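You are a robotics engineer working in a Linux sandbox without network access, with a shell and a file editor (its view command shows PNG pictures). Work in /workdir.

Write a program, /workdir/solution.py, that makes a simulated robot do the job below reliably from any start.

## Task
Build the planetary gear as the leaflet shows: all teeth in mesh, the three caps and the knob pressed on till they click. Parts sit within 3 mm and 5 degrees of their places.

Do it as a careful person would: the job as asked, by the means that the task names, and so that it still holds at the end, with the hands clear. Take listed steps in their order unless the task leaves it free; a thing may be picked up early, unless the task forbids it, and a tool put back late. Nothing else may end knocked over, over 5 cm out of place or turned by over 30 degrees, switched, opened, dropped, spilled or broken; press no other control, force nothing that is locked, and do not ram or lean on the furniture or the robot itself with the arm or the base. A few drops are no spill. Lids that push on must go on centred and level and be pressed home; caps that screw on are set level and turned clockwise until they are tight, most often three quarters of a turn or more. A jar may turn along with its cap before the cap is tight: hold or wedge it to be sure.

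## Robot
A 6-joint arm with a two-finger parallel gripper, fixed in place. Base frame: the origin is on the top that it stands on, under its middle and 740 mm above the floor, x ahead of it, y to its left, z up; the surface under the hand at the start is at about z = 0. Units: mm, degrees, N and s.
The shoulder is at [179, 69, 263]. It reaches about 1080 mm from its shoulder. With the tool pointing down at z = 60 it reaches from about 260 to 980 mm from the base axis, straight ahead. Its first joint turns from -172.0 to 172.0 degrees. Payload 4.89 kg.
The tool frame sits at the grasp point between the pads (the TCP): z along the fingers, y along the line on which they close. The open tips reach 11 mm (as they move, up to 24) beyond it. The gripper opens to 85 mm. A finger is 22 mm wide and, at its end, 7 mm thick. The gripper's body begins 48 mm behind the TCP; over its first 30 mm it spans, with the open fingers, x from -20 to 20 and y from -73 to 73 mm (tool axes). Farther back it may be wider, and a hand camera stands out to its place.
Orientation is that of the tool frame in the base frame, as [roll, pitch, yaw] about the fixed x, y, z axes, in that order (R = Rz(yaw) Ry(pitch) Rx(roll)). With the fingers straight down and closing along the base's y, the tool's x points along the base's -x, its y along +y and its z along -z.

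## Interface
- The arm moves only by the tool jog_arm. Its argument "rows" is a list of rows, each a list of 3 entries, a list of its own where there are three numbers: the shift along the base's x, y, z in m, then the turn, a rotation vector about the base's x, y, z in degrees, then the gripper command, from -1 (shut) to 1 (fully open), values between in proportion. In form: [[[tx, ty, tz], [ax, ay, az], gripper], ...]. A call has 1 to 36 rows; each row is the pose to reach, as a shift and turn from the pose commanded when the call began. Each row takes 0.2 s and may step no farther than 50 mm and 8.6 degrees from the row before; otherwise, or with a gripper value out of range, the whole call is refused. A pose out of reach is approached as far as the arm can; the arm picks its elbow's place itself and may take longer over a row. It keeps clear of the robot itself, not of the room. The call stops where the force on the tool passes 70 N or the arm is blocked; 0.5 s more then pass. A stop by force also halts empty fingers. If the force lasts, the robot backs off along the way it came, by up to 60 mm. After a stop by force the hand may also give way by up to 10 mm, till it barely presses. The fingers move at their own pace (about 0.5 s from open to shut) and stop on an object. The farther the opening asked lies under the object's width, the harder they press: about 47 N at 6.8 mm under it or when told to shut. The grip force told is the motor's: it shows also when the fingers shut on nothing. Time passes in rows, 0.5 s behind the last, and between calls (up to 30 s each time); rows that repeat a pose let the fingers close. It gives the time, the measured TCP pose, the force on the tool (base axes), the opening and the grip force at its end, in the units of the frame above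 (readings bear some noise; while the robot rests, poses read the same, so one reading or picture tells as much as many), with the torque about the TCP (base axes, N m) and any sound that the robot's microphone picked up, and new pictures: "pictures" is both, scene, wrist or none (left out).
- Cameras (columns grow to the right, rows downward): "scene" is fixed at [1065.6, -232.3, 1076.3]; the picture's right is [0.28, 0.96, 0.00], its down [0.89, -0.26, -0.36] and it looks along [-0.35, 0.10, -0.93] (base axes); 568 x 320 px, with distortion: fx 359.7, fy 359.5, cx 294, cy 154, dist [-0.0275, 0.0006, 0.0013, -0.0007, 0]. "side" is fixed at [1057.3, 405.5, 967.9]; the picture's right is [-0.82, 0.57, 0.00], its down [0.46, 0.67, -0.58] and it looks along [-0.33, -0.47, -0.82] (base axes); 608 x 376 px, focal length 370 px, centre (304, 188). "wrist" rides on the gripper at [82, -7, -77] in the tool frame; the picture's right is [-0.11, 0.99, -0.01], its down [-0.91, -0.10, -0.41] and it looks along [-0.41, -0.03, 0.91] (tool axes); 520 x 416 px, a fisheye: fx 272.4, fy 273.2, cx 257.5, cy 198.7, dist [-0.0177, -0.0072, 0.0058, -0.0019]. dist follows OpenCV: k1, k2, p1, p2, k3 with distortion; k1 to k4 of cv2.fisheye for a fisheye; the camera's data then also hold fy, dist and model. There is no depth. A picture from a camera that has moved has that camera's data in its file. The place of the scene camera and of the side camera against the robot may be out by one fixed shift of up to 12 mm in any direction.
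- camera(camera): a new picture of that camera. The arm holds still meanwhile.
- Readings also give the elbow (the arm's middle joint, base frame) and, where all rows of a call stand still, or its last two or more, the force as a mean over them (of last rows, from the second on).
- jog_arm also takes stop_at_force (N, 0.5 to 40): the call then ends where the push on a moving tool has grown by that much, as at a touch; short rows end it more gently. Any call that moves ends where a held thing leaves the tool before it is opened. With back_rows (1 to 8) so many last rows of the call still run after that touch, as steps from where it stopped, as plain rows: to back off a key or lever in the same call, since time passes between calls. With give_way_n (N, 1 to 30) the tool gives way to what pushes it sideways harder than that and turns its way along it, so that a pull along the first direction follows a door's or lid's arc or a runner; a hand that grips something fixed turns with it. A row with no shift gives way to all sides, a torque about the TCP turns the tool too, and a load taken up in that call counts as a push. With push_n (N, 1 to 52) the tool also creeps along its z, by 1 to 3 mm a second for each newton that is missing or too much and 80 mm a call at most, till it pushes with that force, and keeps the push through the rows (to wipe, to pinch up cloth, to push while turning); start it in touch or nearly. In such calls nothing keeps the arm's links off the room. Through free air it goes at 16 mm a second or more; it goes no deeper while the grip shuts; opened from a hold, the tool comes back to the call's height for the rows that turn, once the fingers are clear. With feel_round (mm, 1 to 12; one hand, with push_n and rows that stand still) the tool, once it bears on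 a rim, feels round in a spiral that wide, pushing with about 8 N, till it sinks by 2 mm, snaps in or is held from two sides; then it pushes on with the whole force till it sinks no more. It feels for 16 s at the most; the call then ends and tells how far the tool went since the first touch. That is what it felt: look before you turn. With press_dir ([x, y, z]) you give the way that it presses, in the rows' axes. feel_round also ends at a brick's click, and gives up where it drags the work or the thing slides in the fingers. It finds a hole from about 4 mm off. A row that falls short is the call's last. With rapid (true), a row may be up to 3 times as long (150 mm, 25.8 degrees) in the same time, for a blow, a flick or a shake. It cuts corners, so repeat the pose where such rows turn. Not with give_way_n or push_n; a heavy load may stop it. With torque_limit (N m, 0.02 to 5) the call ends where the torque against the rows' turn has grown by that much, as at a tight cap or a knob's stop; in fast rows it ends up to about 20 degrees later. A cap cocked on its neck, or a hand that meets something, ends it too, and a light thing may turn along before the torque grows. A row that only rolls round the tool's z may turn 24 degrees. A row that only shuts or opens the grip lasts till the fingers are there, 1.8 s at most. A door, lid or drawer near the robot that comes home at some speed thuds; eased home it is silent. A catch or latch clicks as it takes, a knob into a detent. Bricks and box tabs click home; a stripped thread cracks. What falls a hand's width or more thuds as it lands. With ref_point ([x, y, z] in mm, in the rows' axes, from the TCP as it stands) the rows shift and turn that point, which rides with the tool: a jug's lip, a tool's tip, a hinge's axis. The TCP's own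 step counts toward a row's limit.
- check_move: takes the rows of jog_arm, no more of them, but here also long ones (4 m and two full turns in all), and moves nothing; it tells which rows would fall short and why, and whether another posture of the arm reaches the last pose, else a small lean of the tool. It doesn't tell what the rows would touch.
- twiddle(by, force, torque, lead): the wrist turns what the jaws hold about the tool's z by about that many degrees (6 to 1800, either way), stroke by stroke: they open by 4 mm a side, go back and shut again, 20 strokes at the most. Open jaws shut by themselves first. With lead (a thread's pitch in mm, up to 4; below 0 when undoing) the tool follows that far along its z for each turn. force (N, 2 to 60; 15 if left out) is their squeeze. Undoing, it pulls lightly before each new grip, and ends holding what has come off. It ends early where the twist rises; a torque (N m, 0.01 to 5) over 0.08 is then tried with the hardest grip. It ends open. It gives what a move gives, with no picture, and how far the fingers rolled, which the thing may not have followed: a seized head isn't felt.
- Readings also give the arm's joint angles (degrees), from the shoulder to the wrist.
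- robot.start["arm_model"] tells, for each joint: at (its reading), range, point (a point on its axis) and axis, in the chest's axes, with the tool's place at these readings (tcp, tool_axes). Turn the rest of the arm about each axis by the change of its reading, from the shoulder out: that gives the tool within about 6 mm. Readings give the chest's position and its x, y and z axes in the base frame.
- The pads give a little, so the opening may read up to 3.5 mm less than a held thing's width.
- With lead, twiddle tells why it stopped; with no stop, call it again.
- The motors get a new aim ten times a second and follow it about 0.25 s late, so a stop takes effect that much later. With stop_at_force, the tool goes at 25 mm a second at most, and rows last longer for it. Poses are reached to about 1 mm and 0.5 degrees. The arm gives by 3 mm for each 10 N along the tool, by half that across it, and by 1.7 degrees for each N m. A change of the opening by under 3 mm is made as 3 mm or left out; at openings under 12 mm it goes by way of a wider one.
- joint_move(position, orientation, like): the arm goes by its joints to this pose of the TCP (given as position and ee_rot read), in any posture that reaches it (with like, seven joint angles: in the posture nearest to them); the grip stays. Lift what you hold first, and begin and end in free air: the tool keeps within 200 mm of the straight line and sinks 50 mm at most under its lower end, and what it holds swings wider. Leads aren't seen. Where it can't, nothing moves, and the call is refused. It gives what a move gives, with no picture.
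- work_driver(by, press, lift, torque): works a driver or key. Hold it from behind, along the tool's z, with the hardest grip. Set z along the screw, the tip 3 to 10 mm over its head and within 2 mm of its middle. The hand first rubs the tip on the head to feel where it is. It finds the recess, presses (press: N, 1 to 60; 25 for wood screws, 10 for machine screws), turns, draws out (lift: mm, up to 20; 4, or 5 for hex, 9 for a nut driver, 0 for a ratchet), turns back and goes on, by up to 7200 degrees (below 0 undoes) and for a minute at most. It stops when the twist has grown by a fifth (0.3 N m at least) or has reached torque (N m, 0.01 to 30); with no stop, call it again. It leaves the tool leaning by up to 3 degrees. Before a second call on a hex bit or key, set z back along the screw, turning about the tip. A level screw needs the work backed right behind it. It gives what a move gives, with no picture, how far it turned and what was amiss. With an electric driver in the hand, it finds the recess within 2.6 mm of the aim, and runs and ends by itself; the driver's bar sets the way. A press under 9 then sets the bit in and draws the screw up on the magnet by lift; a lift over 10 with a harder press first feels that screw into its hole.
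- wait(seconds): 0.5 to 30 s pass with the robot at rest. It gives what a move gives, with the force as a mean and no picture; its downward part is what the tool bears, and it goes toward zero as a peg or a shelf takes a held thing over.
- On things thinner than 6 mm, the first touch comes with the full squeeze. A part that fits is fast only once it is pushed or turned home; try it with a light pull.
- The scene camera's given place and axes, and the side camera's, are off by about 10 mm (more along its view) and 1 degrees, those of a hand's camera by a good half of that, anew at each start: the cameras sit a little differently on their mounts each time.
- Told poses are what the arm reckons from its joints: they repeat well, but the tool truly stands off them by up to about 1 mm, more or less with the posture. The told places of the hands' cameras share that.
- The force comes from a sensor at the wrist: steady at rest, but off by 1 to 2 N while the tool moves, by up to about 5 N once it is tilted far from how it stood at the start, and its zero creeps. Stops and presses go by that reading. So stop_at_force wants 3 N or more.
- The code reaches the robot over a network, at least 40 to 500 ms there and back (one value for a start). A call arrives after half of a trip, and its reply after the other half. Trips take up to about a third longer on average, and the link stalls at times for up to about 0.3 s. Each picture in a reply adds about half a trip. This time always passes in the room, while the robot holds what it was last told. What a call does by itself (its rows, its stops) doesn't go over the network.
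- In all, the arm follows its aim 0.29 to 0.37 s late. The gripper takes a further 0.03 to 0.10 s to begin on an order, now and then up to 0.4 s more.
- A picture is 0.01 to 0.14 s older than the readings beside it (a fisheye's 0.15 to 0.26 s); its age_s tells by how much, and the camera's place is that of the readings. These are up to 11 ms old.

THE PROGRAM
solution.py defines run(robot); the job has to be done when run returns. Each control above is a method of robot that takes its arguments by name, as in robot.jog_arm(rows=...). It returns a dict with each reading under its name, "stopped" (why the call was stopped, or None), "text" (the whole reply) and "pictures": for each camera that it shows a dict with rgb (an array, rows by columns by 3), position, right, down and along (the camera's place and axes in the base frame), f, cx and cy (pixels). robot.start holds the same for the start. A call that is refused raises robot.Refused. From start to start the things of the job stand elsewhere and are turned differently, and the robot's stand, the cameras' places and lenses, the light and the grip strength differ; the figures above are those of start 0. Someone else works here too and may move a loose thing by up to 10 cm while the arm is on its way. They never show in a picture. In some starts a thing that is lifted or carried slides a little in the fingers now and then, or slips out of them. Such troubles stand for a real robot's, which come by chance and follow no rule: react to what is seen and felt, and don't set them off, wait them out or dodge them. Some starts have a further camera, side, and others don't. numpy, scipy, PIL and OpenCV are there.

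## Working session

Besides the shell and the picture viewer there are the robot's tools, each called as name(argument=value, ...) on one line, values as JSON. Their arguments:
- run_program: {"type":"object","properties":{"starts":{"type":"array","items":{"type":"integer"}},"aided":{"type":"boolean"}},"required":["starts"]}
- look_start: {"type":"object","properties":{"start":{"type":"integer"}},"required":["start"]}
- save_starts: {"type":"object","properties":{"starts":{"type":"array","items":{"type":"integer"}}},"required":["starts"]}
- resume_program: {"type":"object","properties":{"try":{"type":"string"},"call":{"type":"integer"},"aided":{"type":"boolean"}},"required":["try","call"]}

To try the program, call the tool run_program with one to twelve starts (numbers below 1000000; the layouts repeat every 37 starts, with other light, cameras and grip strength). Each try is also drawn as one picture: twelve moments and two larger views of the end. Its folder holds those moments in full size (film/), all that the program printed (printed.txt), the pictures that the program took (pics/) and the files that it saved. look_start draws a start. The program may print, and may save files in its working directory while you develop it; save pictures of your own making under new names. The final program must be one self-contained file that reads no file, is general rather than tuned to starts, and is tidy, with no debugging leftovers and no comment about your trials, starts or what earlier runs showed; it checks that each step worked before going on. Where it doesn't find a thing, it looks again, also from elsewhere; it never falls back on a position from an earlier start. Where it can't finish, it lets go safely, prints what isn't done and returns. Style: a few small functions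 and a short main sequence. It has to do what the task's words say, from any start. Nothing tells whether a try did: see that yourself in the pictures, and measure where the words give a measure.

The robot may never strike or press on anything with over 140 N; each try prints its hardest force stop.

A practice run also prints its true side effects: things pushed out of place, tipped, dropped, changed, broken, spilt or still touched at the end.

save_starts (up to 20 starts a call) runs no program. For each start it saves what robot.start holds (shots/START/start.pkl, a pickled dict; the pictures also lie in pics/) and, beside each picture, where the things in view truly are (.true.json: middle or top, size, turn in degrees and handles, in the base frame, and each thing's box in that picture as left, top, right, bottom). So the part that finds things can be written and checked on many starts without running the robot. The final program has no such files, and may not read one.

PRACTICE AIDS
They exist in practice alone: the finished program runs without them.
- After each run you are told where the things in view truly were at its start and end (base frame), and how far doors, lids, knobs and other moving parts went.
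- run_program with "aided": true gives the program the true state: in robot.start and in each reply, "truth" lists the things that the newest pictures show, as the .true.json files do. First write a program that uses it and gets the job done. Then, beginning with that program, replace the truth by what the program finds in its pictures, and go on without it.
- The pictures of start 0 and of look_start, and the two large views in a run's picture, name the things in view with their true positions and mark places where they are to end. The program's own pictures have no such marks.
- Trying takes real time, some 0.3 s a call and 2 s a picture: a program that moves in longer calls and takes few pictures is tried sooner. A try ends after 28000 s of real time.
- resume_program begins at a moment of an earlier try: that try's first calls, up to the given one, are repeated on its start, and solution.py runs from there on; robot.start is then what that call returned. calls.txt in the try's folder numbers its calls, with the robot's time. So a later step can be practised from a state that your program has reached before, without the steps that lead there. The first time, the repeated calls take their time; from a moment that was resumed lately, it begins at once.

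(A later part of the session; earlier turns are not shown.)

```bash
cd /workdir && sed -n 860,1160p solution.py
```

```text
        for yaw, lean, extra in product(range(0, 360, 15), (0, -10, 10, -20, 20, -32, 32), (0, 70)):
            tool = frame(point, (0, 0, yaw)) @ frame(turn=(0, lean, 0)) @ DOWN @ frame((-ahead, 0, -depth - extra))
            off = 0 if way is None else abs(wrapped(yaw - way))
            options.append(Option(off / 5 + abs(lean - slant) / 2 + extra / 6, tool, OPEN))
        return self.view_from(self.easiest(options, 0, "the camera cannot get to a place that it has to see").tool)


# ---------------------------------------------------------------- what is where on the bench

# The edge agreement from which a part counts as recognised in a close view.
SURE = {"ring": 0.25, "planet": 0.25, "sun": 0.23, "carrier": 0.4, "cap": 0.5, "knob": 0.33}


class Bench:
    """The plate, the kit's shapes, the parts that lie about and those that are fitted."""

    def __init__(self, arm):
        self.arm, self.loose, self.fitted, self.level = arm, [], {}, -5
        self.mishaps = set()   # the kinds of which a part may have fallen
        self.missed_at = np.zeros(3)   # where a part last failed to show
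        self.without_caps, self.cap_places = None, []   # a view of the gears, and where caps came or went since
        arm.rise(360 - arm.pose[2, 3])
        views = self.find_plate()
        leaflet = match_leaflet(views, leaflet_guesses(self.plate), self.level)
        self.fence_leaflet(leaflet, margin=18)
        self.measure_plate(views[-1])
        self.fence_plate()
        close = arm.look_at(apply(self.leaflet, (65, 0, 110)), 290, -10, yaw_of(self.leaflet))
        self.fence_leaflet(match_leaflet([close], [leaflet], self.level), margin=5)
        self.note(views[-1])
        for side in (-330, 330):
            self.scan(self.beside_plate(0, side))

    def find_plate(self):
        arm = self.arm
        for way in (0, -60, 60, -30):
            views = arm.room_views() + [arm.view()]
            for guess in plate_guesses(views):
                with suppress(Trouble):
                    view = arm.look_at((*guess, 0), 360, -10)
                    match, self.plate, self.scale = match_plate(view, guess)
                    if match > 0.4:
                        return views + [view]
            arm.look_at((*polar(600, way), 0), 420, -10)
        raise Trouble("the base plate is not in sight")

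    def fence_leaflet(self, leaflet, margin):
        x, y, way, width = leaflet
        self.leaflet = frame((x, y, self.level), (0, 0, way))
        half, depth = width / 2 + 2 + margin, LEAFLET_DEPTH * width
        self.arm.room.fixtures.update(
            face=block(self.leaflet @ frame(turn=(0, -LEAFLET_SLOPE, 0)), (0, -half, -3 * margin),
                       (LEAFLET_LENGTH * width + margin, half, margin)),
            back=block(self.leaflet, (0.3 * width, -half, 0), (depth + margin, half, 0.5 * width)),
            rail=block(self.leaflet, (depth - 10, -2000, -50), (2000, 2000, 90)))

    def measure_plate(self, first):
        """Views the plate from several sides, which also shows how the camera sits on the hand."""
        arm, facing = self.arm, yaw_of(self.arm.pose) + 180
        arm.room.fixtures["bench"] = floor(85)
        views = [first] + [arm.look_at(self.plate[:3, 3], 150, 20, facing + turn, slant)
                           for turn, slant in ((0, 0), (0, 20), (90, -20), (180, 20), (180, -10))]
        for _ in range(2):
            self.plate, self.scale, arm.mount_error = calibrate(views, self.plate, self.scale)
        self.shapes, self.level = kit_shapes(self.scale), self.plate[2, 3] - 11.5 * self.scale
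        self.plate = max(alike(self.shapes["plate"], self.plate),
                         key=lambda pose: agreement(views, self.shapes["axles"], pose))
        if agreement(views, self.shapes["axles"], self.plate) < 0.2:
            raise Trouble("the base plate could not be measured")

    def fence_plate(self):
        body, lugs = np.multiply([(95, 95, 0), (117, 11.5, -5.5)], self.scale)
        fixtures = self.arm.room.fixtures
        fixtures.update(bench=floor(self.level - 0.5), pin=post(self.plate, 4, 27 * self.scale),
                        plate=block(self.plate, (*-body[:2], -20), body),
                        lugs=block(self.plate, (*-lugs[:2], -20), lugs))
        fixtures.update({angle: post(self.place(angle, 0), 5, 47.5 * self.scale) for angle in AXLE_ANGLES})

    def place(self, axle, height):
        """The pose at a height on one of the axles, or on the middle pin."""
        spot = (0, 0) if axle is None else polar(AXLE_RADIUS, axle)
        return self.plate @ frame(at_height(spot, height) * self.scale)

    def beside_plate(self, back, side):
        """The spot so far from the plate towards the leaflet and along it."""
        return self.plate[:2, 3] + self.leaflet[:2, :2] @ (back, side)

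    def scan(self, spot):
        with suppress(Trouble):
            self.note(self.arm.look_at((*spot, self.level), 300, -10))

    def in_sight(self, view, spot):
        """Whether the view shows this spot of the bench and what is round it."""
        point, eye = at_height(spot, self.level + 12), view.pose[:3, 3]
        screens = [self.arm.room.fixtures[name] for name in ("stand", "column", "face", "back", "rail")]
        return (norm(spot - self.plate[:2, 3]) < 680 and norm(spot - eye[:2]) < 1.15 * eye[2]
                and view.colours(point + at_height(disc(22), 0)[None])[1].all()
                and distances(screens, at_height(np.linspace(point, eye, 40), 0)).min() > 0)

    def is_built_in(self, kind, spot):
        """Whether a blot is explained by the dark plate, its white lugs or a part that is fitted."""
        x, y = np.abs(apply(inv(self.plate), (*spot, 0))[:2]) / self.scale
        return (kind == "cap" and max(x, y) < 97
                or kind == "carrier" and kind not in self.mishaps and np.hypot(x, y - 106) < 16
                or any(step.kind == kind and norm(pose[:2, 3] - spot) < 20 for step, pose in self.fitted.items()))

    def note(self, view):
        """Brings the list of loose parts up to date with what the view shows."""
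        fresh = []
        for kind, spot, strength in blots(view, self.level, self.scale):
            if not self.is_built_in(kind, spot) and self.in_sight(view, spot):
                pose, match = fit_upright(view, self.shapes[kind], frame((*spot, self.level)), 14)
                pose = pose if match > 0.6 * SURE[kind] else frame((*spot, self.level))
                fresh.append(Sighting(kind, pose, strength + min(match / SURE[kind], 1) / 2))
        unseen = [part for part in self.loose if not self.in_sight(view, part.pose[:2, 3])]
        self.loose = []
        for part in sorted(fresh, key=lambda part: 0.2 * (part.kind == "cap") - part.match) + unseen:
            if all(norm(part.pose[:2, 3] - other.pose[:2, 3]) > max(14, 0.5 * self.shapes[other.kind].radius + 8)
                   for other in self.loose):
                self.loose.append(part)
        self.fence_loose()

    def posts(self, kind, pose):
        """The part as obstacles."""
        return [block(pose @ turn, *sizes) for turn, *sizes in self.shapes[kind].lumps]

    def fence_loose(self, without=None):
        self.loose = [part for part in self.loose if part is not without]
        self.arm.room.loose = [each for part in self.loose if part.match > LIKELY
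                               for each in self.posts(part.kind, part.pose)]

    def record(self, step, pose, view):
        self.fitted[step] = pose
        self.arm.room.fixtures.update({(step, k): each for k, each in enumerate(self.posts(step.kind, pose))})
        self.cap_places.append(pose)
        if step.kind == "carrier":
            self.without_caps, self.cap_places = view, []

    def can_rest(self, kind, pose):
        """Whether a part in this pose would touch something without being sunk in anything."""
        rims, fixtures = self.shapes[kind].some_rims, list(self.arm.room.fixtures.values())
        outer, inner = (distances(fixtures, moved_balls(pose, at_height(points, 0))).min()
                        for points in (rims, rims + 4.5 * unit(rims.mean(0) - rims)))
        return outer < 5 and inner > -2

    def examine(self, part):
        """Looks closely at a sighting; gives the part's pose and the views that show it."""
        kind = part.kind
        self.fence_loose(without=part)
        view = self.arm.look_at(part.pose[:3, 3], *((125, 40) if kind == "ring" else (105, 70)))
        self.note(view)
        near = [(norm(seen.pose[:2, 3] - part.pose[:2, 3]), seen) for seen in self.loose if seen.kind == kind]
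        for seen in by_cost(pair for pair in near if pair[0] < 35):
            plain = view.agreement(self.shapes[kind], seen.pose) > SURE[kind] + 0.1 * (kind == "cap")
            pose, views = seen.pose, [view]
            if kind in self.mishaps or not plain:
                pose, views = self.look_round(kind, apply(pose, (0, 0, 12)), view, 0.5 * SURE[kind])
            self.fence_loose(without=seen)
            self.cap_places.append(pose)
            return self.right_way_up(kind, pose, view), views
        raise Trouble(f"there is no {kind} here")

    def look_round(self, kind, point, first, least):
        """Finds a part that the first view shows at the point, any way up, by views from all sides."""
        shape, facing, can_rest = self.shapes[kind], yaw_of(self.arm.pose) + 180, partial(self.can_rest, kind)
        views = [first] + [self.arm.look_at(point, 80 + shape.radius, 10, facing + turn, -10) for turn in (0, 120, 240)]
        if kind == "cap":
            poses = rolled_poses(views, shape, point, self.level + np.multiply((0, 11.5, 25, 48), self.scale))
        else:
            poses = outlined_poses(views, kind, shape, at_height(point[:2], self.level))
        poses = sorted(poses, key=can_rest, reverse=True)[:10]
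        pose = likeliest(views, shape, poses + level_poses(views, shape, poses[0]), can_rest)
        if agreement(views, shape, pose) < least or not can_rest(pose):
            raise Trouble(f"there is no {kind} here")
        return pose, views

    def right_way_up(self, kind, pose, above):
        """Settles which end is the top where the outline cannot tell; a cap has a hole under it."""
        flipped = pose @ frame((0, 0, self.shapes[kind].height), (180, 0, 0))
        if kind in ("ring", "carrier", "cap") and tilt_of(pose) > 90:
            pose, flipped = flipped, pose
        if kind != "cap":
            return pose
        ends = [(above, flipped)]
        if tilt_of(pose) < 12:
            pose = frame((*(pose + flipped)[:2, 3] / 2, pose[2, 3]))
        elif tilt_of(pose) > 45:
            ends = [(self.arm.look_at(end[:3, 3], 60, 0, bearing(end[:, 2]), -32), end) for end in (flipped, pose)]
        plain = [view.light(end, 1) / view.light(end, 5.5) for view, end in ends] + [0.7]
        return pose if plain[0] > plain[1] else flipped

    def cap_among_gears(self):
        """Finds a cap on the plate, which is about as dark, by what has changed there."""
        view = self.arm.view_from(self.without_caps.tool)
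        eye, ground = view.pose[:3, 3], apply(self.plate, at_height(grid(0, 95 * self.scale, 1), 12))
        (old, was_shown), (new, shown) = self.without_caps.colours(ground), view.colours(ground)
        for pose, up in product(self.cap_places, (2, 8, 14)):
            shown &= norm(np.cross(unit(ground - eye), apply(pose, (0, 0, up)) - eye), axis=-1) > 10
        change = band_mean(dark_changes(old, new, shown), shown & was_shown, 0, 8)
        spot = ground.reshape(-1, 3)[change.argmax()]
        if change.max() < 0.06:
            raise Trouble("nothing has fallen on the plate")
        pose, views = self.look_round("cap", spot, view, 0.16)
        return self.right_way_up("cap", pose, self.arm.look_at(pose[:3, 3], 105, 70)), views

    def find(self, kind):
        """The pose of a loose part of this kind and close views of it; searches the bench if need be."""
        if kind == "cap" and kind in self.mishaps and len(self.arm.misses) < 3:
            with suppress(Trouble):
                return self.cap_among_gears()
        places = [(0, 0), (0, -330), (0, 330), *product((-130, 90), (-450, -170, 170, 450))]
        empty = []
        while places:
            least = LIKELY - 0.08 * max(9 - len(places), 0)
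            parts = by_cost((norm(part.pose[:2, 3] - self.plate[:2, 3]) - 2000 * min(part.match, 1.1), part)
                            for part in self.loose if part.kind == kind and part.match > least
                            and all(norm(part.pose[:2, 3] - spot) > 20 for spot in empty))
            if parts and len(empty) < 15:
                empty.append(parts[0].pose[:2, 3])
                with suppress(Trouble):
                    return self.examine(parts[0])
            else:
                self.scan(self.beside_plate(*places.pop(0)))
        raise Trouble(f"no {kind} is in sight")


# ---------------------------------------------------------------- taking and fitting a part

# A step's part sits at a height on an axle or in the middle, and goes on from so far above.
Step = namedtuple("Step", "kind axle height entry")
STEPS = [Step("ring", None, 0, 48), *(Step("planet", axle, 0, 48) for axle in AXLE_ANGLES),
         Step("sun", None, 0, 27), Step("carrier", None, 27, 41),
         *(Step("cap", axle, 37, 11) for axle in AXLE_ANGLES), Step("knob", None, 58, 11)]

PRESSED = ("cap", "knob")

# How wide a part is where it is taken, how far out and up that is, and the hand's ways round.
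Grip = namedtuple("Grip", "width out up ways")
GRIPS = {"ring": Grip(18, 68.8, 11.5, (90, -90)), "planet": Grip(20, 0, 21.5, (0,)),
         "sun": Grip(14, 0, 35, (0, 15)), "carrier": Grip(18, 33, 7.5, (0, 180)),
         "cap": Grip(16, 0, 8.5, (0,)), "knob": Grip(45.5, 0, 15, (0,))}
LEANS = range(-56, 57, 8)
SPARE = 6   # how much wider than a part the fingers open


def is_toppled(kind, pose):
    return tilt_of(pose) > 30 and not GRIPS[kind].out


def pinches(width, asides, heights):
    """Ways to close the fingers along y on something at the origin: leaning, a little aside or higher."""
    for lean, aside, higher in product(LEANS, asides, heights):
        sine = np.sin(np.radians(lean))
        tips = frame((aside - 9 * sine, 0, higher + 11 * abs(sine) - 6), (0, lean, 0)) @ DOWN
        yield Option(4 * abs(aside) + 12 * higher, tips @ frame((0, 0, -tip_reach(width))), width + SPARE)


def usual_grasps(bench, step, pose):
    """Grasps at the part's best place; those that suit its seat as well are the cheapest."""
    shape, (*sizes, ways) = bench.shapes[step.kind], GRIPS[step.kind]
    width, out, up = np.multiply(sizes, bench.scale)
    seats = alike(shape, bench.place(step.axle, step.height))
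    for way, (cost, pinch, gap) in product(ways, pinches(width, (0, -6, 6), (0, 4.5))):
        grasp = frame((out, 0, up), (0, 0, way)) @ pinch
        at_seat = [bench.arm.room.awkwardness(seat @ grasp, hand_balls(gap)) for seat in seats[::len(seats) // 20 + 1]]
        cost += min(250, *at_seat) + tilt_of(grasp @ DOWN) / 2 + 8 * (way == 180)
        yield from (Option(cost, start @ grasp, gap) for start in alike(shape, pose))


def closing_lines(shape):
    """Lines on which a round part can be gripped: cost, width, frame, and the places that the pads meet."""
    end = min(shape.lumps[0][3], shape.lumps[-1][3])
    for turn in (90, -90):
        yield 360, shape.height, frame((0, 0, shape.height / 2), (turn, 0, 0)), at_height(disc(end), 0)
    for (_, low, high, radius), turn in product(shape.lumps, range(0, 360, 15)):
        for middle in np.linspace(low, high, int(high[2] - low[2]) // 9 + 2)[1:-1]:
            yield 300, 2 * radius, frame(middle, (0, 0, turn)), np.linspace(low, high, 9)


def other_grasps(shape, pose):
    """Grasps that get a good bite on a fallen part; those from its top's side are the cheapest."""
    pose = pose @ spin(bearing(pose[2]))
    for base, width, line, touched in closing_lines(shape):
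        across, middle = (pose @ line)[:3, 1], (pose @ line)[:3, 3]
        slope = np.degrees(np.arcsin(np.clip(across[2], -1, 1)))
        level = frame(middle, (0, 0, bearing(across) - 90)) @ frame(turn=(slope, 0, 0))
        for cost, pinch, gap in pinches(width, range(-8, 9, 4), (0, 3, 6)) if abs(slope) < 40 else ():
            held = inv(level @ pinch) @ pose
            x, _, z = apply(held, touched).T
            if np.minimum(11 - abs(x), tip_reach(width) - z).max() > 3:
                yield Option(base + cost + abs(slope) + 1.5 * tilt_of(DOWN @ held), level @ pinch, gap)


def touch(arm, point, moves=()):
    """Sets the shut fingertips down on a point, turned so that these moves can follow."""
    tools = [frame(point + (0, 0, tip_reach(0) + 1), (0, 0, yaw)) @ DOWN for yaw in range(0, 360, 15)]
    options = [Option(sum(arm.room.awkwardness(move @ tool, hand_balls(0)) for move in moves), tool, 0)
               for tool in tools]
    tool = arm.easiest(options, 22, "the fingertips cannot get at the part").tool
    arm.grip(0)
    arm.travel(raised(tool, 22))
```

```bash
cd /workdir && sed -n 1160,1431p solution.py
```

```text
    arm.travel(raised(tool, 22))
    arm.line(raised(tool, -4), 2.6, stop_at_force=5)


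def draw_clear(bench, pose):
    """Drags a cap by its top to the middle of the gap between two planets, and turns it across that gap."""
    arm, shape = bench.arm, bench.shapes["cap"]
    top = at_height(apply(pose, (0, 0, shape.height / 2))[:2], apply(pose, shape.some_rims)[:, 2].max())
    goal = min((bench.plate @ spin(axle + 60) @ frame((45 * bench.scale, 0, 0)) for axle in AXLE_ANGLES),
               key=lambda gap: norm(gap[:3, 3] - top))
    shift, across = (goal[:3, 3] - top) * (1, 1, 0), np.cross(pose[:3, 2], (0, 0, 1))
    rolled, twist = across * (shift @ across), wrapped(yaw_of(goal) - bearing(across), 180) * norm(across)
    moves = [goal @ spin(turn) @ inv(goal) @ frame(shift + rolled) for turn in np.linspace(0, twist, 5)]
    touch(arm, top - rolled / 2, moves)
    arm.push(1.5)
    start = arm.aim
    if arm.line(moves[0] @ start, 3, stop_at_force=12):
        arm.line(moves[-1] @ start)
    arm.rise(40)
    arm.misses.clear()


def plan_grasp(bench, step, pose, lift):
    """The tool's pose in the part's frame for the easiest grasp that allows this lift, and the part's width there."""
    arm, kind = bench.arm, step.kind
    options = [] if is_toppled(kind, pose) else list(usual_grasps(bench, step, pose))
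    if not options or kind in bench.mishaps and not GRIPS[kind].out:
        options += other_grasps(bench.shapes[kind], pose)
    among_gears = kind == "cap" and norm(pose[:2, 3] - bench.plate[:2, 3]) < 63 * bench.scale
    try:
        best = arm.easiest([] if among_gears and arm.misses else options, lift + 5, f"the {kind} was hemmed in")
    except Trouble:
        if among_gears:
            draw_clear(bench, pose)
        raise
    return inv(pose) @ best.tool, best.gap - SPARE


def last_look(bench, kind, pose, views):
    """The part's exact pose, seen from just above it; one that doesn't show there is looked for once more."""
    shape, close = bench.shapes[kind], bench.arm.view()
    pose = refine([*views, close], shape, pose, (5, 5, 0.3, 0, 0, 5 * (not is_toppled(kind, pose))))
    match = close.agreement(shape, refine([close], shape, pose, (2, 2, 0, 0, 0, 0), (5, 3, 2)))
    if match < 0.4 * min(agreement(views, shape, pose), 0.5) and norm(pose[:3, 3] - bench.missed_at) > 5:
        bench.missed_at = pose[:3, 3]
        raise Trouble(f"the {kind} seems to have moved")
    return pose


def take(bench, step):
    """Picks up the step's part."""
    arm, kind, shape = bench.arm, step.kind, bench.shapes[step.kind]
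    pose, views = bench.find(kind)
    arm.room.loose += bench.posts(kind, pose)
    lift = 25 if norm(pose[:2, 3] - bench.plate[:2, 3]) > 50 + shape.radius else 60
    grasp, width = plan_grasp(bench, step, pose, lift)
    arm.opening = min(width + 24, OPEN)
    lowest = moved_balls(pose @ grasp, hand_balls(width))[:, 2].min()
    with arm.trying(pose @ grasp):
        arm.travel(raised(pose @ grasp, apply(pose, shape.some_rims)[:, 2].max() - lowest + 16))
    pose = last_look(bench, kind, pose, views)
    bench.fence_loose()
    with arm.trying(pose @ grasp):
        close_on(arm, pose @ grasp, width)
    arm.held = inv(arm.pose) @ pose
    arm.held[1, 3] = inv(grasp)[1, 3]
    arm.load = moved_balls(arm.held, at_height(shape.some_rims, 2))
    arm.rise(lift)
    if is_toppled(kind, pose):
        raise Trouble(f"the {kind} has to be stood upright first")
    check_hold(bench, kind, arm.view())


def close_on(arm, tool, width):
    """Goes down to a grasp and closes the fingers."""
    arm.opening = width + SPARE
    arm.line(raised(tool, arm.aim[2, 3] - tool[2, 3]))
    if not arm.line(tool, 5, stop_at_force=8):
        if arm.pose[2, 3] > tool[2, 3] + 4:
            raise Trouble("the fingers met something beside the part")
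        arm.push(-1.5)
    arm.grip(width - 9)
    if not -3.5 < arm.gap - width < 2.5:
        arm.grip(width + SPARE)
        raise Trouble("the fingers did not get hold of the part")


def check_hold(bench, kind, view):
    """Sees how the part sits in the fingers now; a round one finds its seat by feel."""
    arm, shape, pose = bench.arm, bench.shapes[kind], bench.arm.pose @ bench.arm.held
    if not arm.holding():
        raise Trouble("the part slipped out of the fingers")
    if kind in PRESSED:
        return
    droop = 3 * bool(GRIPS[kind].out)
    poses = [pose] if droop else turns_of(shape, pose @ spin(-shape.period / 2), 0.8)
    pose = search([view], shape, [raised(pose, -slide) for pose in poses for slide in (0, 3, 6, 9)], 4, 0.5)
    pose = refine([view], shape, pose, (3, 3, 3, droop, droop, 3), (6, 4, 3, 2, 2))
    if view.agreement(shape, pose) < 0.6 * SURE[kind]:
        raise Trouble(f"the {kind} has shifted in the fingers")
    arm.held = inv(arm.pose) @ pose


def meshing_seat(bench, step, view):
    """The step's seat, turned so that its teeth fall between those of the gears already there."""
    seat = bench.place(step.axle, step.height)
    mate = {"planet": "ring", "sun": "planet"}.get(step.kind)
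    phases = []
    for other, pose in bench.fitted.items():
        if other.kind == mate:
            pose, match = fit_upright(view, bench.shapes[mate], pose, 1)
            line = yaw_of(seat) + (other.axle if step.axle is None else step.axle)
            rolled = yaw_of(pose) - line if mate == "ring" else line + 180 - yaw_of(pose)
            phases.append(polar(match ** 2, (line - yaw_of(seat)) * TEETH[step.kind] + 180 + rolled * TEETH[mate]))
    return seat @ spin(bearing(sum(phases)) / TEETH[step.kind]) if phases else seat


def carry(bench, step):
    """Brings the part over its seat, turned to fit; gives the seat."""
    arm, shape = bench.arm, bench.shapes[step.kind]
    hover = step.entry * bench.scale + 8
    options = [Option(0, raised(seat @ inv(arm.held), 1.5), arm.gap + 6)
               for seat in alike(shape, bench.place(step.axle, step.height))]
    tool = arm.easiest(options, hover, f"the {step.kind} has to be taken another way for its seat").tool
    arm.travel(raised(tool, hover - 1.5))
    view = arm.view()
    check_hold(bench, step.kind, view)
    seat = min(alike(shape, meshing_seat(bench, step, view)),
               key=lambda pose: norm(step_between(arm.pose @ arm.held, pose)[3:]))
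    arm.settle(raised(seat @ inv(arm.held), hover - 5))
    return seat


def twist_into_mesh(arm, period):
    """Turns the held gear to and fro by half a tooth, pressing lightly, until it sinks."""
    start = raised(arm.pose @ arm.held, -2)
    for turn in period / 2 * np.sin(np.linspace(0, 2 * np.pi, 17)[1:]):
        arm.follow([start @ spin(turn) @ inv(arm.held)])
        if (arm.pose @ arm.held)[2, 3] < start[2, 3] + 0.8:
            break


def lower(bench, step, seat):
    """Lets the part down on its seat, feeling for the way in where it catches."""
    arm = bench.arm

    def left():
        return (arm.pose @ arm.held)[2, 3] - seat[2, 3]

    def is_down():
        return arm.clicked or left() < (6 if step.kind in PRESSED else 2.5)

    arm.line(raised(seat @ inv(arm.held), -3), 2.6, stop_at_force=5)
    for attempt in range(4):
        if attempt == 2 and not is_down():
            check_hold(bench, step.kind, arm.view())
        if is_down():
            return
        if step.kind in ("planet", "sun") and left() < 16 and attempt % 2 == 0:
            twist_into_mesh(arm, bench.shapes[step.kind].period)
        else:
            arm.follow([arm.aim] * 2, push_n=12, feel_round=4, press_dir=[0, 0, -1])
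            arm.relax()
        arm.line(raised(arm.aim, -left() - 3), 2.6, stop_at_force=5)
    if not is_down():
        raise Trouble(f"the {step.kind} does not go down on its seat")


def let_go(arm, height):
    arm.relax()
    arm.grip(arm.gap + 8)
    arm.load = arm.load[:0]
    arm.rise(height)


def press_home(bench, step):
    """Presses on the part with the shut fingertips, harder and harder, until it clicks."""
    arm = bench.arm
    touch(arm, apply(bench.place(step.axle, step.height), (0, 0, bench.shapes[step.kind].height)))
    for _ in range(8):
        if arm.clicked or arm.force[2] > 54:
            break
        arm.push(3)
    arm.relax()
    arm.rise(25)
    if not arm.clicked:
        raise Trouble(f"the {step.kind} did not click")


def seated_pose(bench, step, view):
    """The pose of the step's part if the view shows it in its place; a cap hides the carrier's white."""
    seat, shape = bench.place(step.axle, step.height), bench.shapes[step.kind]
    pose, match = fit_upright(view, shape, seat, 1)
    there = match > 0.65 * SURE[step.kind]
    if step.kind == "cap":
        white = view.light(bench.place(None, step.height) @ frame((*polar(25 * bench.scale, step.axle), 0)), 3)
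        there = max(view.light(seat, 5.5), view.light(raised(seat, shape.height), 5)) < 0.68 * white
    if not there or norm(step_between(seat, pose)[:3]) > 2.5:
        raise Trouble(f"the {step.kind} is not on its seat")
    return pose


def resting_grasps(bench):
    """Ways to set the load down on the freest spots beside the plate; the more upright, the cheaper."""
    arm = bench.arm
    spots = np.array([bench.beside_plate(*place) for place in product((-60, 0, 60), range(-330, 331, 30))])
    room = distances([*arm.room.fixtures.values(), *arm.room.loose][1:], at_height(at_height(spots, 0), 0)).min(0)
    size = norm(arm.load[:, :3] - arm.load[:, :3].mean(0), axis=1).max()
    crowding = np.maximum(size + 55 - room, 0) + np.abs(norm(spots, axis=1) - 620) / 15
    for spot, yaw, lean in product(by_cost(zip(crowding, spots))[:6], range(0, 360, 30), LEANS):
        turn = spin(yaw) @ frame(turn=(0, lean, 0)) @ DOWN
        balls, load = moved_balls(turn, arm.hand()), moved_balls(turn, arm.load)
        foot = (*load[:, :2].mean(0), (balls[:, 2] - balls[:, 3]).min())
        cost = 3 * tilt_of(turn @ arm.held) + 35 * max(load[:, 2].min() - foot[2] - 3.5, 0)
        yield Option(cost, frame(at_height(spot, bench.level + 2) - foot) @ turn, arm.gap + 8)


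def put_aside(bench):
    """Sets down what the hand still holds, as upright as it can, and lets go."""
    arm = bench.arm
    arm.relax()
    if len(arm.load) and arm.holding():
        arm.rise(60)
        with suppress(Trouble):
            arm.travel(raised(arm.easiest(resting_grasps(bench), 20, "there is no free spot").tool, 20))
        if arm.holding():
            drop = moved_balls(arm.pose, arm.load)[:, 2].min() - bench.level
            arm.line(raised(arm.aim, -drop - 4), 3, stop_at_force=5)
    let_go(arm, 70)


def put_on(bench, step):
    """Takes the step's part and sets it on its seat; where that goes wrong, frees the hand."""
    arm = bench.arm
    try:
        take(bench, step)
        lower(bench, step, carry(bench, step))
        let_go(arm, 50)
    except (Trouble, arm.robot.Refused) as trouble:
        print(f"Going on with the {step.kind}: {trouble}.")
        put_aside(bench)
        bench.scan(arm.pose[:2, 3])


def fit(bench, step):
    """Does one step of the leaflet and checks it; begins it anew until it has worked."""
    arm = bench.arm
    arm.clicked, arm.misses = False, []
    for _ in range(16):
        put_on(bench, step)
        view = arm.look_at(bench.place(step.axle, step.height)[:3, 3], 100, 30)
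        with suppress(Trouble):
            pose = seated_pose(bench, step, view)
            if step.kind in PRESSED and not arm.clicked:
                press_home(bench, step)
            return bench.record(step, pose, view)
        bench.mishaps.add(step.kind)
        bench.note(view)
    raise Trouble(f"the {step.kind} could not be fitted")


def run(robot):
    arm, todo = Arm(robot), list(STEPS)
    try:
        bench = Bench(arm)
        while todo:
            fit(bench, todo[0])
            todo.pop(0)
        print("The planetary gear is built.")
    except (Trouble, robot.Refused) as trouble:
        print(f"Stopped: {trouble}. Not fitted: {', '.join(step.kind for step in todo)}.")
    arm.rise(60)
```

run_program(starts=[111,112,113,114,115,116,117,118,119,120,121,122], aided=false)

```text
start 111: the program ran to its end; ended at 553 s after 309 calls; force stops 0; side effects: none; picture: runs/026_start111/film.png
truly, at the start (base frame, mm): ring gear middle [601.0, -367.0, 7.0], turned 136.0 degrees; planet gear middle [665.0, 136.0, 12.0], turned -172.0 degrees; planet gear middle [749.0, 91.0, 12.0], turned -109.0 degrees; planet gear middle [748.0, 312.0, 12.0], turned 110.0 degrees; sun gear middle [839.0, 28.0, 32.0], turned 37.0 degrees; planet carrier middle [606.0, 334.0, 5.0], turned 49.0 degrees; axle cap middle [818.0, -100.0, 7.0], turned -146.0 degrees; axle cap middle [571.0, -173.0, 7.0], turned -103.0 degrees; axle cap middle [645.0, -206.0, 7.0], turned 154.0 degrees; drive knob middle [524.0, 61.0, 11.0], turned -47.0 degrees; gear leaflet middle [365.0, 20.0, 143.0], turned 84.0 degrees
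truly, at the end (base frame, mm): ring gear middle [649.0, -65.0, 18.0], turned 123.0 degrees; planet gear middle [665.0, -100.0, 24.0], turned 89.0 degrees; planet gear middle [610.0, -61.0, 24.0], turned 161.0 degrees; planet gear middle [671.0, -33.0, 24.0], turned 40.0 degrees; sun gear middle [649.0, -65.0, 44.0], turned 12.0 degrees; planet carrier middle [639.0, -64.0, 41.0], turned 84.0 degrees; axle cap middle [671.0, -34.0, 54.0], turned -34.0 degrees; axle cap middle [610.0, -61.0, 54.0], turned -19.0 degrees; axle cap middle [665.0, -100.0, 54.0], turned 149.0 degrees; drive knob middle [649.0, -65.0, 78.0], turned -77.0 degrees; gear leaflet middle [365.0, 20.0, 143.0], turned 84.0 degrees
The planetary gear is built.

start 112: the program ran to its end; ended at 636 s after 373 calls; force stops 0; side effects: none; picture: runs/026_start112/film.png
truly, at the start (base frame, mm): ring gear middle [683.0, -172.0, 0.0], turned 49.0 degrees; planet gear middle [805.0, 622.0, 6.0], turned -87.0 degrees; planet gear middle [783.0, 319.0, 6.0], turned 43.0 degrees; planet gear middle [626.0, 331.0, 6.0], turned 61.0 degrees; sun gear middle [686.0, 33.0, 26.0], turned -141.0 degrees; planet carrier middle [674.0, 509.0, -2.0], turned 21.0 degrees; axle cap middle [899.0, 239.0, 1.0], turned -138.0 degrees; axle cap middle [761.0, 51.0, 1.0], turned -52.0 degrees; axle cap middle [872.0, 54.0, 1.0], turned -90.0 degrees; drive knob middle [910.0, 557.0, 5.0], turned -106.0 degrees; gear leaflet middle [461.0, 272.0, 124.0], turned 83.0 degrees
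truly, at the end (base frame, mm): ring gear middle [747.0, 187.0, 12.0], turned 91.0 degrees; planet gear middle [769.0, 220.0, 17.0], turned 141.0 degrees; planet gear middle [707.0, 190.0, 17.0], turned -50.0 degrees; planet gear middle [764.0, 152.0, 17.0], turned 94.0 degrees; sun gear middle [747.0, 187.0, 38.0], turned -111.0 degrees; planet carrier middle [752.0, 196.0, 36.0], turned -34.0 degrees; axle cap middle [764.0, 151.0, 49.0], turned -72.0 degrees; axle cap middle [707.0, 190.0, 49.0], turned -149.0 degrees; axle cap middle [769.0, 220.0, 49.0], turned -122.0 degrees; drive knob middle [747.0, 187.0, 74.0], turned 175.0 degrees; gear leaflet middle [464.0, 272.0, 124.0], turned 83.0 degrees
Going on with the planet: the part slipped out of the fingers.
Going on with the planet: the planet seems to have moved.
The planetary gear is built.

start 113: the program ran to its end; ended at 652 s after 368 calls; force stops 0; side effects: none; picture: runs/026_start113/film.png
truly, at the start (base frame, mm): ring gear middle [766.0, -301.0, 1.0], turned 164.0 degrees; planet gear middle [82.0, -249.0, 6.0], turned -26.0 degrees; planet gear middle [931.0, -199.0, 6.0], turned 50.0 degrees; planet gear middle [336.0, -147.0, 6.0], turned 142.0 degrees; sun gear middle [538.0, -48.0, 26.0], turned 41.0 degrees; planet carrier middle [341.0, -6.0, -1.0], turned -111.0 degrees; axle cap middle [855.0, -155.0, 2.0], turned -76.0 degrees; axle cap middle [233.0, -228.0, 2.0], turned -85.0 degrees; axle cap middle [665.0, -204.0, 2.0], turned 98.0 degrees; drive knob middle [540.0, -345.0, 6.0], turned 100.0 degrees
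truly, at the end (base frame, mm): ring gear middle [515.0, -224.0, 12.0], turned 159.0 degrees; planet gear middle [484.0, -201.0, 18.0], turned 29.0 degrees; planet gear middle [550.0, -209.0, 18.0], turned 6.0 degrees; planet gear middle [510.0, -262.0, 18.0], turned 150.0 degrees; sun gear middle [515.0, -224.0, 37.0], turned 46.0 degrees; planet carrier middle [524.0, -220.0, 35.0], turned -67.0 degrees; axle cap middle [484.0, -201.0, 48.0], turned -157.0 degrees; axle cap middle [550.0, -209.0, 48.0], turned 11.0 degrees; axle cap middle [510.0, -262.0, 48.0], turned 31.0 degrees; drive knob middle [515.0, -224.0, 71.0], turned 78.0 degrees; gear leaflet middle [561.0, -509.0, 126.0], turned 173.0 degrees
Going on with the ring: the part slipped out of the fingers.
Going on with the carrier: the part slipped out of the fingers.
The planetary gear is built.

start 114: the program ran to its end; ended at 486 s after 299 calls; force stops 0; side effects: none; picture: runs/026_start114/film.png
truly, at the start (base frame, mm): ring gear middle [876.0, -349.0, 4.0], turned -177.0 degrees; planet gear middle [447.0, -419.0, 10.0], turned 6.0 degrees; planet gear middle [408.0, -233.0, 10.0], turned 36.0 degrees; planet gear middle [359.0, -389.0, 10.0], turned 53.0 degrees; sun gear middle [585.0, -433.0, 33.0], turned 155.0 degrees; planet carrier middle [259.0, -231.0, 2.0], turned -1.0 degrees; axle cap middle [729.0, 0.0, 5.0], turned 112.0 degrees; axle cap middle [742.0, -344.0, 5.0], turned 24.0 degrees; axle cap middle [594.0, -143.0, 5.0], turned 146.0 degrees; drive knob middle [494.0, -103.0, 9.0], turned 123.0 degrees
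truly, at the end (base frame, mm): ring gear middle [541.0, -291.0, 17.0], turned 155.0 degrees; planet gear middle [580.0, -271.0, 23.0], turned 61.0 degrees; planet gear middle [539.0, -334.0, 23.0], turned 133.0 degrees; planet gear middle [505.0, -268.0, 23.0], turned 60.0 degrees; sun gear middle [541.0, -291.0, 46.0], turned 166.0 degrees; planet carrier middle [532.0, -285.0, 43.0], turned 58.0 degrees; axle cap middle [505.0, -268.0, 57.0], turned 35.0 degrees; axle cap middle [579.0, -271.0, 57.0], turned 119.0 degrees; axle cap middle [539.0, -334.0, 57.0], turned 19.0 degrees; drive knob middle [541.0, -291.0, 84.0], turned 88.0 degrees; gear leaflet middle [530.0, -570.0, 136.0], turned 178.0 degrees
The planetary gear is built.

start 115: the program ran to its end; ended at 596 s after 344 calls; force stops 0; side effects: none; picture: runs/026_start115/film.png
truly, at the start (base frame, mm): ring gear middle [580.0, -540.0, 7.0], turned 175.0 degrees; planet gear middle [783.0, -203.0, 14.0], turned 47.0 degrees; planet gear middle [723.0, 159.0, 14.0], turned 15.0 degrees; planet gear middle [830.0, -24.0, 14.0], turned 54.0 degrees; sun gear middle [864.0, -323.0, 36.0], turned 150.0 degrees; planet carrier middle [539.0, 47.0, 5.0], turned 108.0 degrees; axle cap middle [525.0, -310.0, 8.0], turned 3.0 degrees; axle cap middle [684.0, -324.0, 8.0], turned -153.0 degrees; axle cap middle [567.0, -327.0, 8.0], turned -11.0 degrees; drive knob middle [717.0, 40.0, 12.0], turned 101.0 degrees; gear leaflet middle [370.0, -155.0, 122.0], turned 90.0 degrees
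truly, at the end (base frame, mm): ring gear middle [656.0, -174.0, 20.0], turned -15.0 degrees; planet gear middle [614.0, -175.0, 26.0], turned 28.0 degrees; planet gear middle [677.0, -137.0, 26.0], turned 3.0 degrees; planet gear middle [678.0, -211.0, 26.0], turned 100.0 degrees; sun gear middle [656.0, -174.0, 48.0], turned 164.0 degrees; planet carrier middle [645.0, -175.0, 46.0], turned 91.0 degrees; axle cap middle [677.0, -137.0, 60.0], turned 122.0 degrees; axle cap middle [613.0, -175.0, 60.0], turned -76.0 degrees; axle cap middle [678.0, -211.0, 60.0], turned -28.0 degrees; drive knob middle [656.0, -174.0, 86.0], turned 69.0 degrees; gear leaflet middle [370.0, -155.0, 122.0], turned 90.0 degrees
Going on with the planet: the planet seems to have moved.
The planetary gear is built.

start 116: the program ran to its end; ended at 664 s after 338 calls; force stops 0; side effects: none; picture: runs/026_start116/film.png
truly, at the start (base frame, mm): ring gear middle [836.0, -252.0, -3.0], turned -79.0 degrees; planet gear middle [549.0, -359.0, 3.0], turned 23.0 degrees; planet gear middle [508.0, -78.0, 3.0], turned 133.0 degrees; planet gear middle [273.0, -268.0, 3.0], turned -50.0 degrees; sun gear middle [433.0, -238.0, 24.0], turned -68.0 degrees; planet carrier middle [420.0, 8.0, -5.0], turned -79.0 degrees; axle cap middle [885.0, -33.0, -2.0], turned -139.0 degrees; axle cap middle [618.0, -389.0, -2.0], turned -21.0 degrees; axle cap middle [296.0, -452.0, -2.0], turned 133.0 degrees; drive knob middle [728.0, -115.0, 2.0], turned -62.0 degrees; gear leaflet middle [607.0, -513.0, 125.0], turned -175.0 degrees
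truly, at the end (base frame, mm): ring gear middle [581.0, -236.0, 9.0], turned -101.0 degrees; planet gear middle [585.0, -276.0, 15.0], turned 49.0 degrees; planet gear middle [614.0, -213.0, 15.0], turned 73.0 degrees; planet gear middle [546.0, -219.0, 15.0], turned -24.0 degrees; sun gear middle [582.0, -236.0, 36.0], turned -42.0 degrees; planet carrier middle [590.0, -230.0, 33.0], turned -55.0 degrees; axle cap middle [545.0, -219.0, 47.0], turned -42.0 degrees; axle cap middle [585.0, -276.0, 47.0], turned -18.0 degrees; axle cap middle [615.0, -213.0, 47.0], turned 122.0 degrees; drive knob middle [582.0, -236.0, 72.0], turned -84.0 degrees; gear leaflet middle [607.0, -513.0, 125.0], turned -175.0 degrees
Going on with the planet: the planet seems to have moved.
The planetary gear is built.

start 117: the program ran to its end; ended at 535 s after 310 calls; force stops 0; side effects: none; picture: runs/026_start117/film.png
truly, at the start (base frame, mm): ring gear middle [271.0, 826.0, 2.0], turned -14.0 degrees; planet gear middle [89.0, 157.0, 8.0], turned -128.0 degrees; planet gear middle [59.0, 589.0, 8.0], turned 106.0 degrees; planet gear middle [26.0, 366.0, 8.0], turned 122.0 degrees; sun gear middle [335.0, 413.0, 30.0], turned -64.0 degrees; planet carrier middle [374.0, 182.0, 0.0], turned -102.0 degrees; axle cap middle [341.0, 611.0, 3.0], turned 126.0 degrees; axle cap middle [213.0, 963.0, 3.0], turned -6.0 degrees; axle cap middle [149.0, 763.0, 3.0], turned -22.0 degrees; drive knob middle [250.0, 279.0, 7.0], turned -167.0 degrees; gear leaflet middle [494.0, 599.0, 126.0], turned -83.0 degrees
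truly, at the end (base frame, mm): ring gear middle [216.0, 581.0, 14.0], turned -22.0 degrees; planet gear middle [197.0, 542.0, 21.0], turned -130.0 degrees; planet gear middle [258.0, 585.0, 21.0], turned 135.0 degrees; planet gear middle [191.0, 617.0, 21.0], turned 61.0 degrees; sun gear middle [215.0, 581.0, 43.0], turned -36.0 degrees; planet carrier middle [226.0, 582.0, 40.0], turned -85.0 degrees; axle cap middle [258.0, 585.0, 55.0], turned 85.0 degrees; axle cap middle [197.0, 542.0, 55.0], turned -48.0 degrees; axle cap middle [191.0, 617.0, 55.0], turned 41.0 degrees; drive knob middle [215.0, 581.0, 82.0], turned -132.0 degrees; gear leaflet middle [494.0, 599.0, 126.0], turned -83.0 degrees
The planetary gear is built.

start 118: the program ran to its end; ended at 467 s after 306 calls; force stops 0; side effects: none; picture: runs/026_start118/film.png
truly, at the start (base frame, mm): ring gear middle [427.0, -794.0, 0.0], turned -60.0 degrees; planet gear middle [210.0, -345.0, 5.0], turned 164.0 degrees; planet gear middle [30.0, -608.0, 5.0], turned -37.0 degrees; planet gear middle [58.0, -489.0, 5.0], turned -151.0 degrees; sun gear middle [150.0, -470.0, 25.0], turned 168.0 degrees; planet carrier middle [-23.0, -276.0, -2.0], turned -161.0 degrees; axle cap middle [289.0, -829.0, 0.0], turned -153.0 degrees; axle cap middle [291.0, -723.0, 0.0], turned 20.0 degrees; axle cap middle [345.0, -561.0, 0.0], turned -131.0 degrees; drive knob middle [184.0, -707.0, 5.0], turned -79.0 degrees
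truly, at the end (base frame, mm): ring gear middle [215.0, -591.0, 11.0], turned -75.0 degrees; planet gear middle [204.0, -553.0, 17.0], turned 115.0 degrees; planet gear middle [252.0, -601.0, 17.0], turned -29.0 degrees; planet gear middle [187.0, -619.0, 17.0], turned -173.0 degrees; sun gear middle [215.0, -591.0, 37.0], turned 155.0 degrees; planet carrier middle [224.0, -593.0, 34.0], turned -104.0 degrees; axle cap middle [204.0, -554.0, 47.0], turned -33.0 degrees; axle cap middle [252.0, -601.0, 47.0], turned 43.0 degrees; axle cap middle [188.0, -619.0, 47.0], turned -131.0 degrees; drive knob middle [215.0, -591.0, 71.0], turned -77.0 degrees; gear leaflet middle [30.0, -805.0, 124.0], turned 133.0 degrees
The planetary gear is built.

start 119: the program ran to its end; ended at 715 s after 370 calls; force stops 0; side effects: none; picture: runs/026_start119/film.png
truly, at the start (base frame, mm): ring gear middle [672.0, -12.0, -2.0], turned 174.0 degrees; planet gear middle [668.0, 504.0, 5.0], turned -173.0 degrees; planet gear middle [831.0, 413.0, 5.0], turned 154.0 degrees; planet gear middle [733.0, 417.0, 5.0], turned -98.0 degrees; sun gear middle [847.0, 56.0, 27.0], turned 18.0 degrees; planet carrier middle [908.0, 194.0, -4.0], turned -64.0 degrees; axle cap middle [963.0, 56.0, 0.0], turned 124.0 degrees; axle cap middle [907.0, -26.0, 0.0], turned 103.0 degrees; axle cap middle [825.0, -10.0, 0.0], turned -107.0 degrees; drive knob middle [822.0, 640.0, 4.0], turned -104.0 degrees
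truly, at the end (base frame, mm): ring gear middle [745.0, 225.0, 11.0], turned -130.0 degrees; planet gear middle [768.0, 261.0, 17.0], turned 95.0 degrees; planet gear middle [766.0, 187.0, 17.0], turned 166.0 degrees; planet gear middle [702.0, 226.0, 17.0], turned 141.0 degrees; sun gear middle [746.0, 225.0, 39.0], turned 13.0 degrees; planet carrier middle [751.0, 234.0, 37.0], turned -32.0 degrees; axle cap middle [765.0, 188.0, 51.0], turned -176.0 degrees; axle cap middle [768.0, 261.0, 51.0], turned -107.0 degrees; axle cap middle [703.0, 226.0, 51.0], turned -150.0 degrees; drive knob middle [746.0, 225.0, 77.0], turned -140.0 degrees; gear leaflet middle [469.0, 235.0, 116.0], turned 87.0 degrees
Going on with the ring: the part slipped out of the fingers.
Going on with the ring: the part slipped out of the fingers.
The planetary gear is built.

start 120: the program ran to its end; ended at 723 s after 353 calls; force stops 0; side effects: none; picture: runs/026_start120/film.png
truly, at the start (base frame, mm): ring gear middle [691.0, -7.0, 2.0], turned 90.0 degrees; planet gear middle [848.0, 583.0, 8.0], turned -150.0 degrees; planet gear middle [883.0, -185.0, 8.0], turned 174.0 degrees; planet gear middle [910.0, 425.0, 8.0], turned 174.0 degrees; sun gear middle [882.0, 93.0, 29.0], turned -49.0 degrees; planet carrier middle [602.0, 618.0, 0.0], turned 172.0 degrees; axle cap middle [915.0, 260.0, 3.0], turned 45.0 degrees; axle cap middle [975.0, -39.0, 3.0], turned -29.0 degrees; axle cap middle [882.0, 371.0, 3.0], turned -126.0 degrees; drive knob middle [949.0, 354.0, 7.0], turned -149.0 degrees; gear leaflet middle [470.0, 256.0, 138.0], turned 85.0 degrees
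truly, at the end (base frame, mm): ring gear middle [748.0, 234.0, 14.0], turned -157.0 degrees; planet gear middle [765.0, 198.0, 20.0], turned -93.0 degrees; planet gear middle [770.0, 267.0, 20.0], turned 144.0 degrees; planet gear middle [708.0, 237.0, 20.0], turned -95.0 degrees; sun gear middle [748.0, 234.0, 41.0], turned -26.0 degrees; planet carrier middle [752.0, 225.0, 38.0], turned -155.0 degrees; axle cap middle [708.0, 238.0, 52.0], turned 176.0 degrees; axle cap middle [770.0, 267.0, 52.0], turned -110.0 degrees; axle cap middle [765.0, 198.0, 52.0], turned -163.0 degrees; drive knob middle [748.0, 234.0, 77.0], turned -85.0 degrees; gear leaflet middle [470.0, 256.0, 138.0], turned 85.0 degrees
Going on with the ring: the ring seems to have moved.
The planetary gear is built.

start 121: the program ran to its end; ended at 516 s after 316 calls; force stops 0; side effects: none; picture: runs/026_start121/film.png
truly, at the start (base frame, mm): ring gear middle [563.0, -372.0, 0.0], turned -152.0 degrees; planet gear middle [775.0, 200.0, 7.0], turned -93.0 degrees; planet gear middle [615.0, 94.0, 7.0], turned 52.0 degrees; planet gear middle [802.0, 309.0, 7.0], turned -5.0 degrees; sun gear middle [817.0, -90.0, 28.0], turned -105.0 degrees; planet carrier middle [583.0, 277.0, -2.0], turned -140.0 degrees; axle cap middle [748.0, -312.0, 1.0], turned -159.0 degrees; axle cap middle [678.0, -218.0, 1.0], turned 10.0 degrees; axle cap middle [869.0, -289.0, 1.0], turned 6.0 degrees; drive knob middle [553.0, 41.0, 5.0], turned -139.0 degrees; gear leaflet middle [398.0, -22.0, 126.0], turned 84.0 degrees
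truly, at the end (base frame, mm): ring gear middle [676.0, -49.0, 13.0], turned -40.0 degrees; planet gear middle [693.0, -88.0, 19.0], turned -172.0 degrees; planet gear middle [634.0, -45.0, 19.0], turned -6.0 degrees; planet gear middle [700.0, -15.0, 19.0], turned -77.0 degrees; sun gear middle [676.0, -49.0, 41.0], turned -81.0 degrees; planet carrier middle [680.0, -59.0, 38.0], turned -156.0 degrees; axle cap middle [693.0, -88.0, 52.0], turned 146.0 degrees; axle cap middle [634.0, -45.0, 52.0], turned 68.0 degrees; axle cap middle [700.0, -15.0, 52.0], turned 2.0 degrees; drive knob middle [676.0, -49.0, 78.0], turned 173.0 degrees; gear leaflet middle [398.0, -22.0, 126.0], turned 84.0 degrees
The planetary gear is built.

start 122: the program ran to its end; ended at 527 s after 314 calls; force stops 0; side effects: none; picture: runs/026_start122/film.png
truly, at the start (base frame, mm): ring gear middle [874.0, -188.0, -1.0], turned -62.0 degrees; planet gear middle [473.0, 49.0, 5.0], turned -29.0 degrees; planet gear middle [291.0, -243.0, 5.0], turned -65.0 degrees; planet gear middle [483.0, -350.0, 5.0], turned 99.0 degrees; sun gear middle [728.0, -182.0, 26.0], turned -110.0 degrees; planet carrier middle [266.0, -375.0, -3.0], turned -98.0 degrees; axle cap middle [612.0, -358.0, 0.0], turned 119.0 degrees; axle cap middle [714.0, -250.0, 0.0], turned -22.0 degrees; axle cap middle [746.0, -342.0, 0.0], turned -73.0 degrees; drive knob middle [475.0, -77.0, 4.0], turned 17.0 degrees
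truly, at the end (base frame, mm): ring gear middle [555.0, -209.0, 11.0], turned -143.0 degrees; planet gear middle [518.0, -192.0, 17.0], turned 3.0 degrees; planet gear middle [588.0, -185.0, 17.0], turned -94.0 degrees; planet gear middle [559.0, -250.0, 17.0], turned 170.0 degrees; sun gear middle [556.0, -209.0, 39.0], turned -103.0 degrees; planet carrier middle [564.0, -203.0, 36.0], turned -55.0 degrees; axle cap middle [559.0, -249.0, 49.0], turned 63.0 degrees; axle cap middle [589.0, -185.0, 49.0], turned -111.0 degrees; axle cap middle [518.0, -192.0, 49.0], turned 49.0 degrees; drive knob middle [556.0, -209.0, 75.0], turned -8.0 degrees; gear leaflet middle [569.0, -501.0, 125.0], turned -176.0 degrees
The planetary gear is built.
```

```bash
cd /workdir && ls runs/026_start112 && head -20 runs/026_start112/calls.txt && cat runs/026_start112/printed.txt && cat press.py && cat ex/log.py && cat summ.py
```

```text
calls.txt
film
film.png
pics
printed.txt
solution.py
1 1.3 s jog_arm
2 1.4 s camera
3 1.6 s camera
4 3.0 s jog_arm
5 3.3 s check_move
6 6.3 s jog_arm
7 8.5 s jog_arm
8 20.0 s check_move
9 21.8 s jog_arm
10 23.1 s jog_arm
11 23.4 s check_move
12 24.8 s jog_arm
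13 26.1 s jog_arm
14 26.4 s check_move
15 29.9 s jog_arm
16 31.3 s jog_arm
17 31.6 s check_move
18 34.5 s jog_arm
19 35.8 s jog_arm
20 36.1 s check_move
Going on with the planet: the part slipped out of the fingers.
Going on with the planet: the planet seems to have moved.
The planetary gear is built.
import glob,pickle,sys
for d in sorted(glob.glob(f'runs/{sys.argv[1]}*')):
    try: R=pickle.load(open(d+'/rec.pkl','rb'))
    except Exception: continue
    last=None
    for n,L in enumerate(R['shots']):
        k=[(k,v) for k,v in L.items() if 'hardest' in k or 'press' in k]
        if k and k!=last: print(d,n,'t',R['shots'][n-1]['t'],L['t'],k); last=k


import pickle,time,traceback
np.set_printoptions(suppress=True,precision=2,linewidth=190)
STD=('stopped','text','t','position','ee_rot','force','torque','finger_gap','grip_force','joint angles','elbow','chest position','chest axes','pictures','truth',"joints allow a turn about the tool's z of")
KN={'ring gear':'ring','planet gear':'planet','sun gear':'sun','planet carrier':'carrier','axle cap':'cap','drive knob':'knob'}
def ps(p): return f"({p[0,3]:.2f},{p[1,3]:.2f},{p[2,3]:.2f}) yaw {yaw_of(p):.1f} tilt {tilt_of(p):.1f}"
SHOTS=[]; REC=[]; KEEP={}; LOG=[]; CALLS=[]
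def log(*a): LOG.append(' '.join(str(x) for x in a))
def truth(arm,kind,p):
    T=[t for t in arm.reply.get('truth',[]) if KN.get(t['name'])==kind]
    if not T: return ''
    t=min(T,key=lambda t:norm(np.array(t['centre'])-p[:3,3])); c=np.array(t['centre'],float)
    if kind=='carrier': c[:2]+=polar(10.1*t['size'][0]/88.1,t['yaw']-90)
    return f"TRUE-EST {c-apply(p,(0,0,t['size'][2]/2))} yaw {t['yaw']} tilt {t['tilt']}"
_view=Arm.view
def _v(s):
    v=_view(s); v.n=len(SHOTS); SHOTS.append(s.reply); return v
Arm.view=_v
_read=Arm.read
def _r(s,L):
    _read(s,L); CALLS.append(f"{KEEP.get('n',0)} t {L['t']} {L['position']} {L['ee_rot']} F {L['force']} gap {L['finger_gap']} {L['grip_force']} {L.get('heard','')} {(L['stopped'] or '')[:70]} {'PIC%d'%len(SHOTS) if L.get('pictures') else ''}")
    P=[v for k,v in L.items() if 'hardest' in k]
    if P and P!=KEEP.get('P'): KEEP['P']=P; log('   PRESS',P,CALLS[-1]); print('ARM PRESS',P,L['t'])
    if L.get('heard') or (L['stopped'] and 'changed' not in L['stopped']): log('   !',CALLS[-1])
Arm.read=_r
class Counted:
    def __init__(s,r): s.r=r; s.start=r.start; s.Refused=r.Refused
    def __getattr__(s,k):
        def f(**kw):
            KEEP['n']=KEEP.get('n',0)+1; return getattr(s.r,k)(**kw)
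        return f
_run=run
def run(robot):
    t=time.process_time()
    try: _run(Counted(robot))
    except Exception: log(traceback.format_exc()); print(traceback.format_exc()[-60:])
    finally:
        log('cpu',time.process_time()-t)
        open('log.txt','w').write('\n'.join(LOG)+'\n'); open('moves.txt','w').write('\n'.join(CALLS)+'\n'); b=KEEP.get('bench')
        for L in SHOTS: L['pictures']['wrist']['rgb']=None
        pickle.dump(dict(shots=SHOTS,rec=REC,**(dict(plate=b.plate,scale=b.scale,err=b.arm.mount_error,level=b.level,leaflet=b.leaflet,fixtures={k:v for k,v in b.arm.room.fixtures.items() if isinstance(k,str)}) if b else {})),open('rec.pkl','wb'))
import sys,glob,re
for d in sorted(glob.glob(f'runs/{sys.argv[1]}_*'),key=lambda d:int(d.split('start')[1])):
    try: L=open(d+'/log.txt').read().splitlines()
    except: print(d,'no log'); continue
    P=open(d+'/printed.txt').read().strip().splitlines()
    print(d[5:],'|',P[-1][:110] if P else '','| felt',sum('  felt' in l for l in L),L[-1][:8])
    st=''
    for i,l in enumerate(L):
        if l.startswith('STEP'): st=re.search(r"kind='(\w+)', axle=(\w+)",l).group(1,2)
        if l.startswith('TROUBLE') and len(sys.argv)>2: print('     ',*st,l[8:].replace('; the commanded pose is now the measured one','').replace('the arm did not get there ','')[:110])
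```

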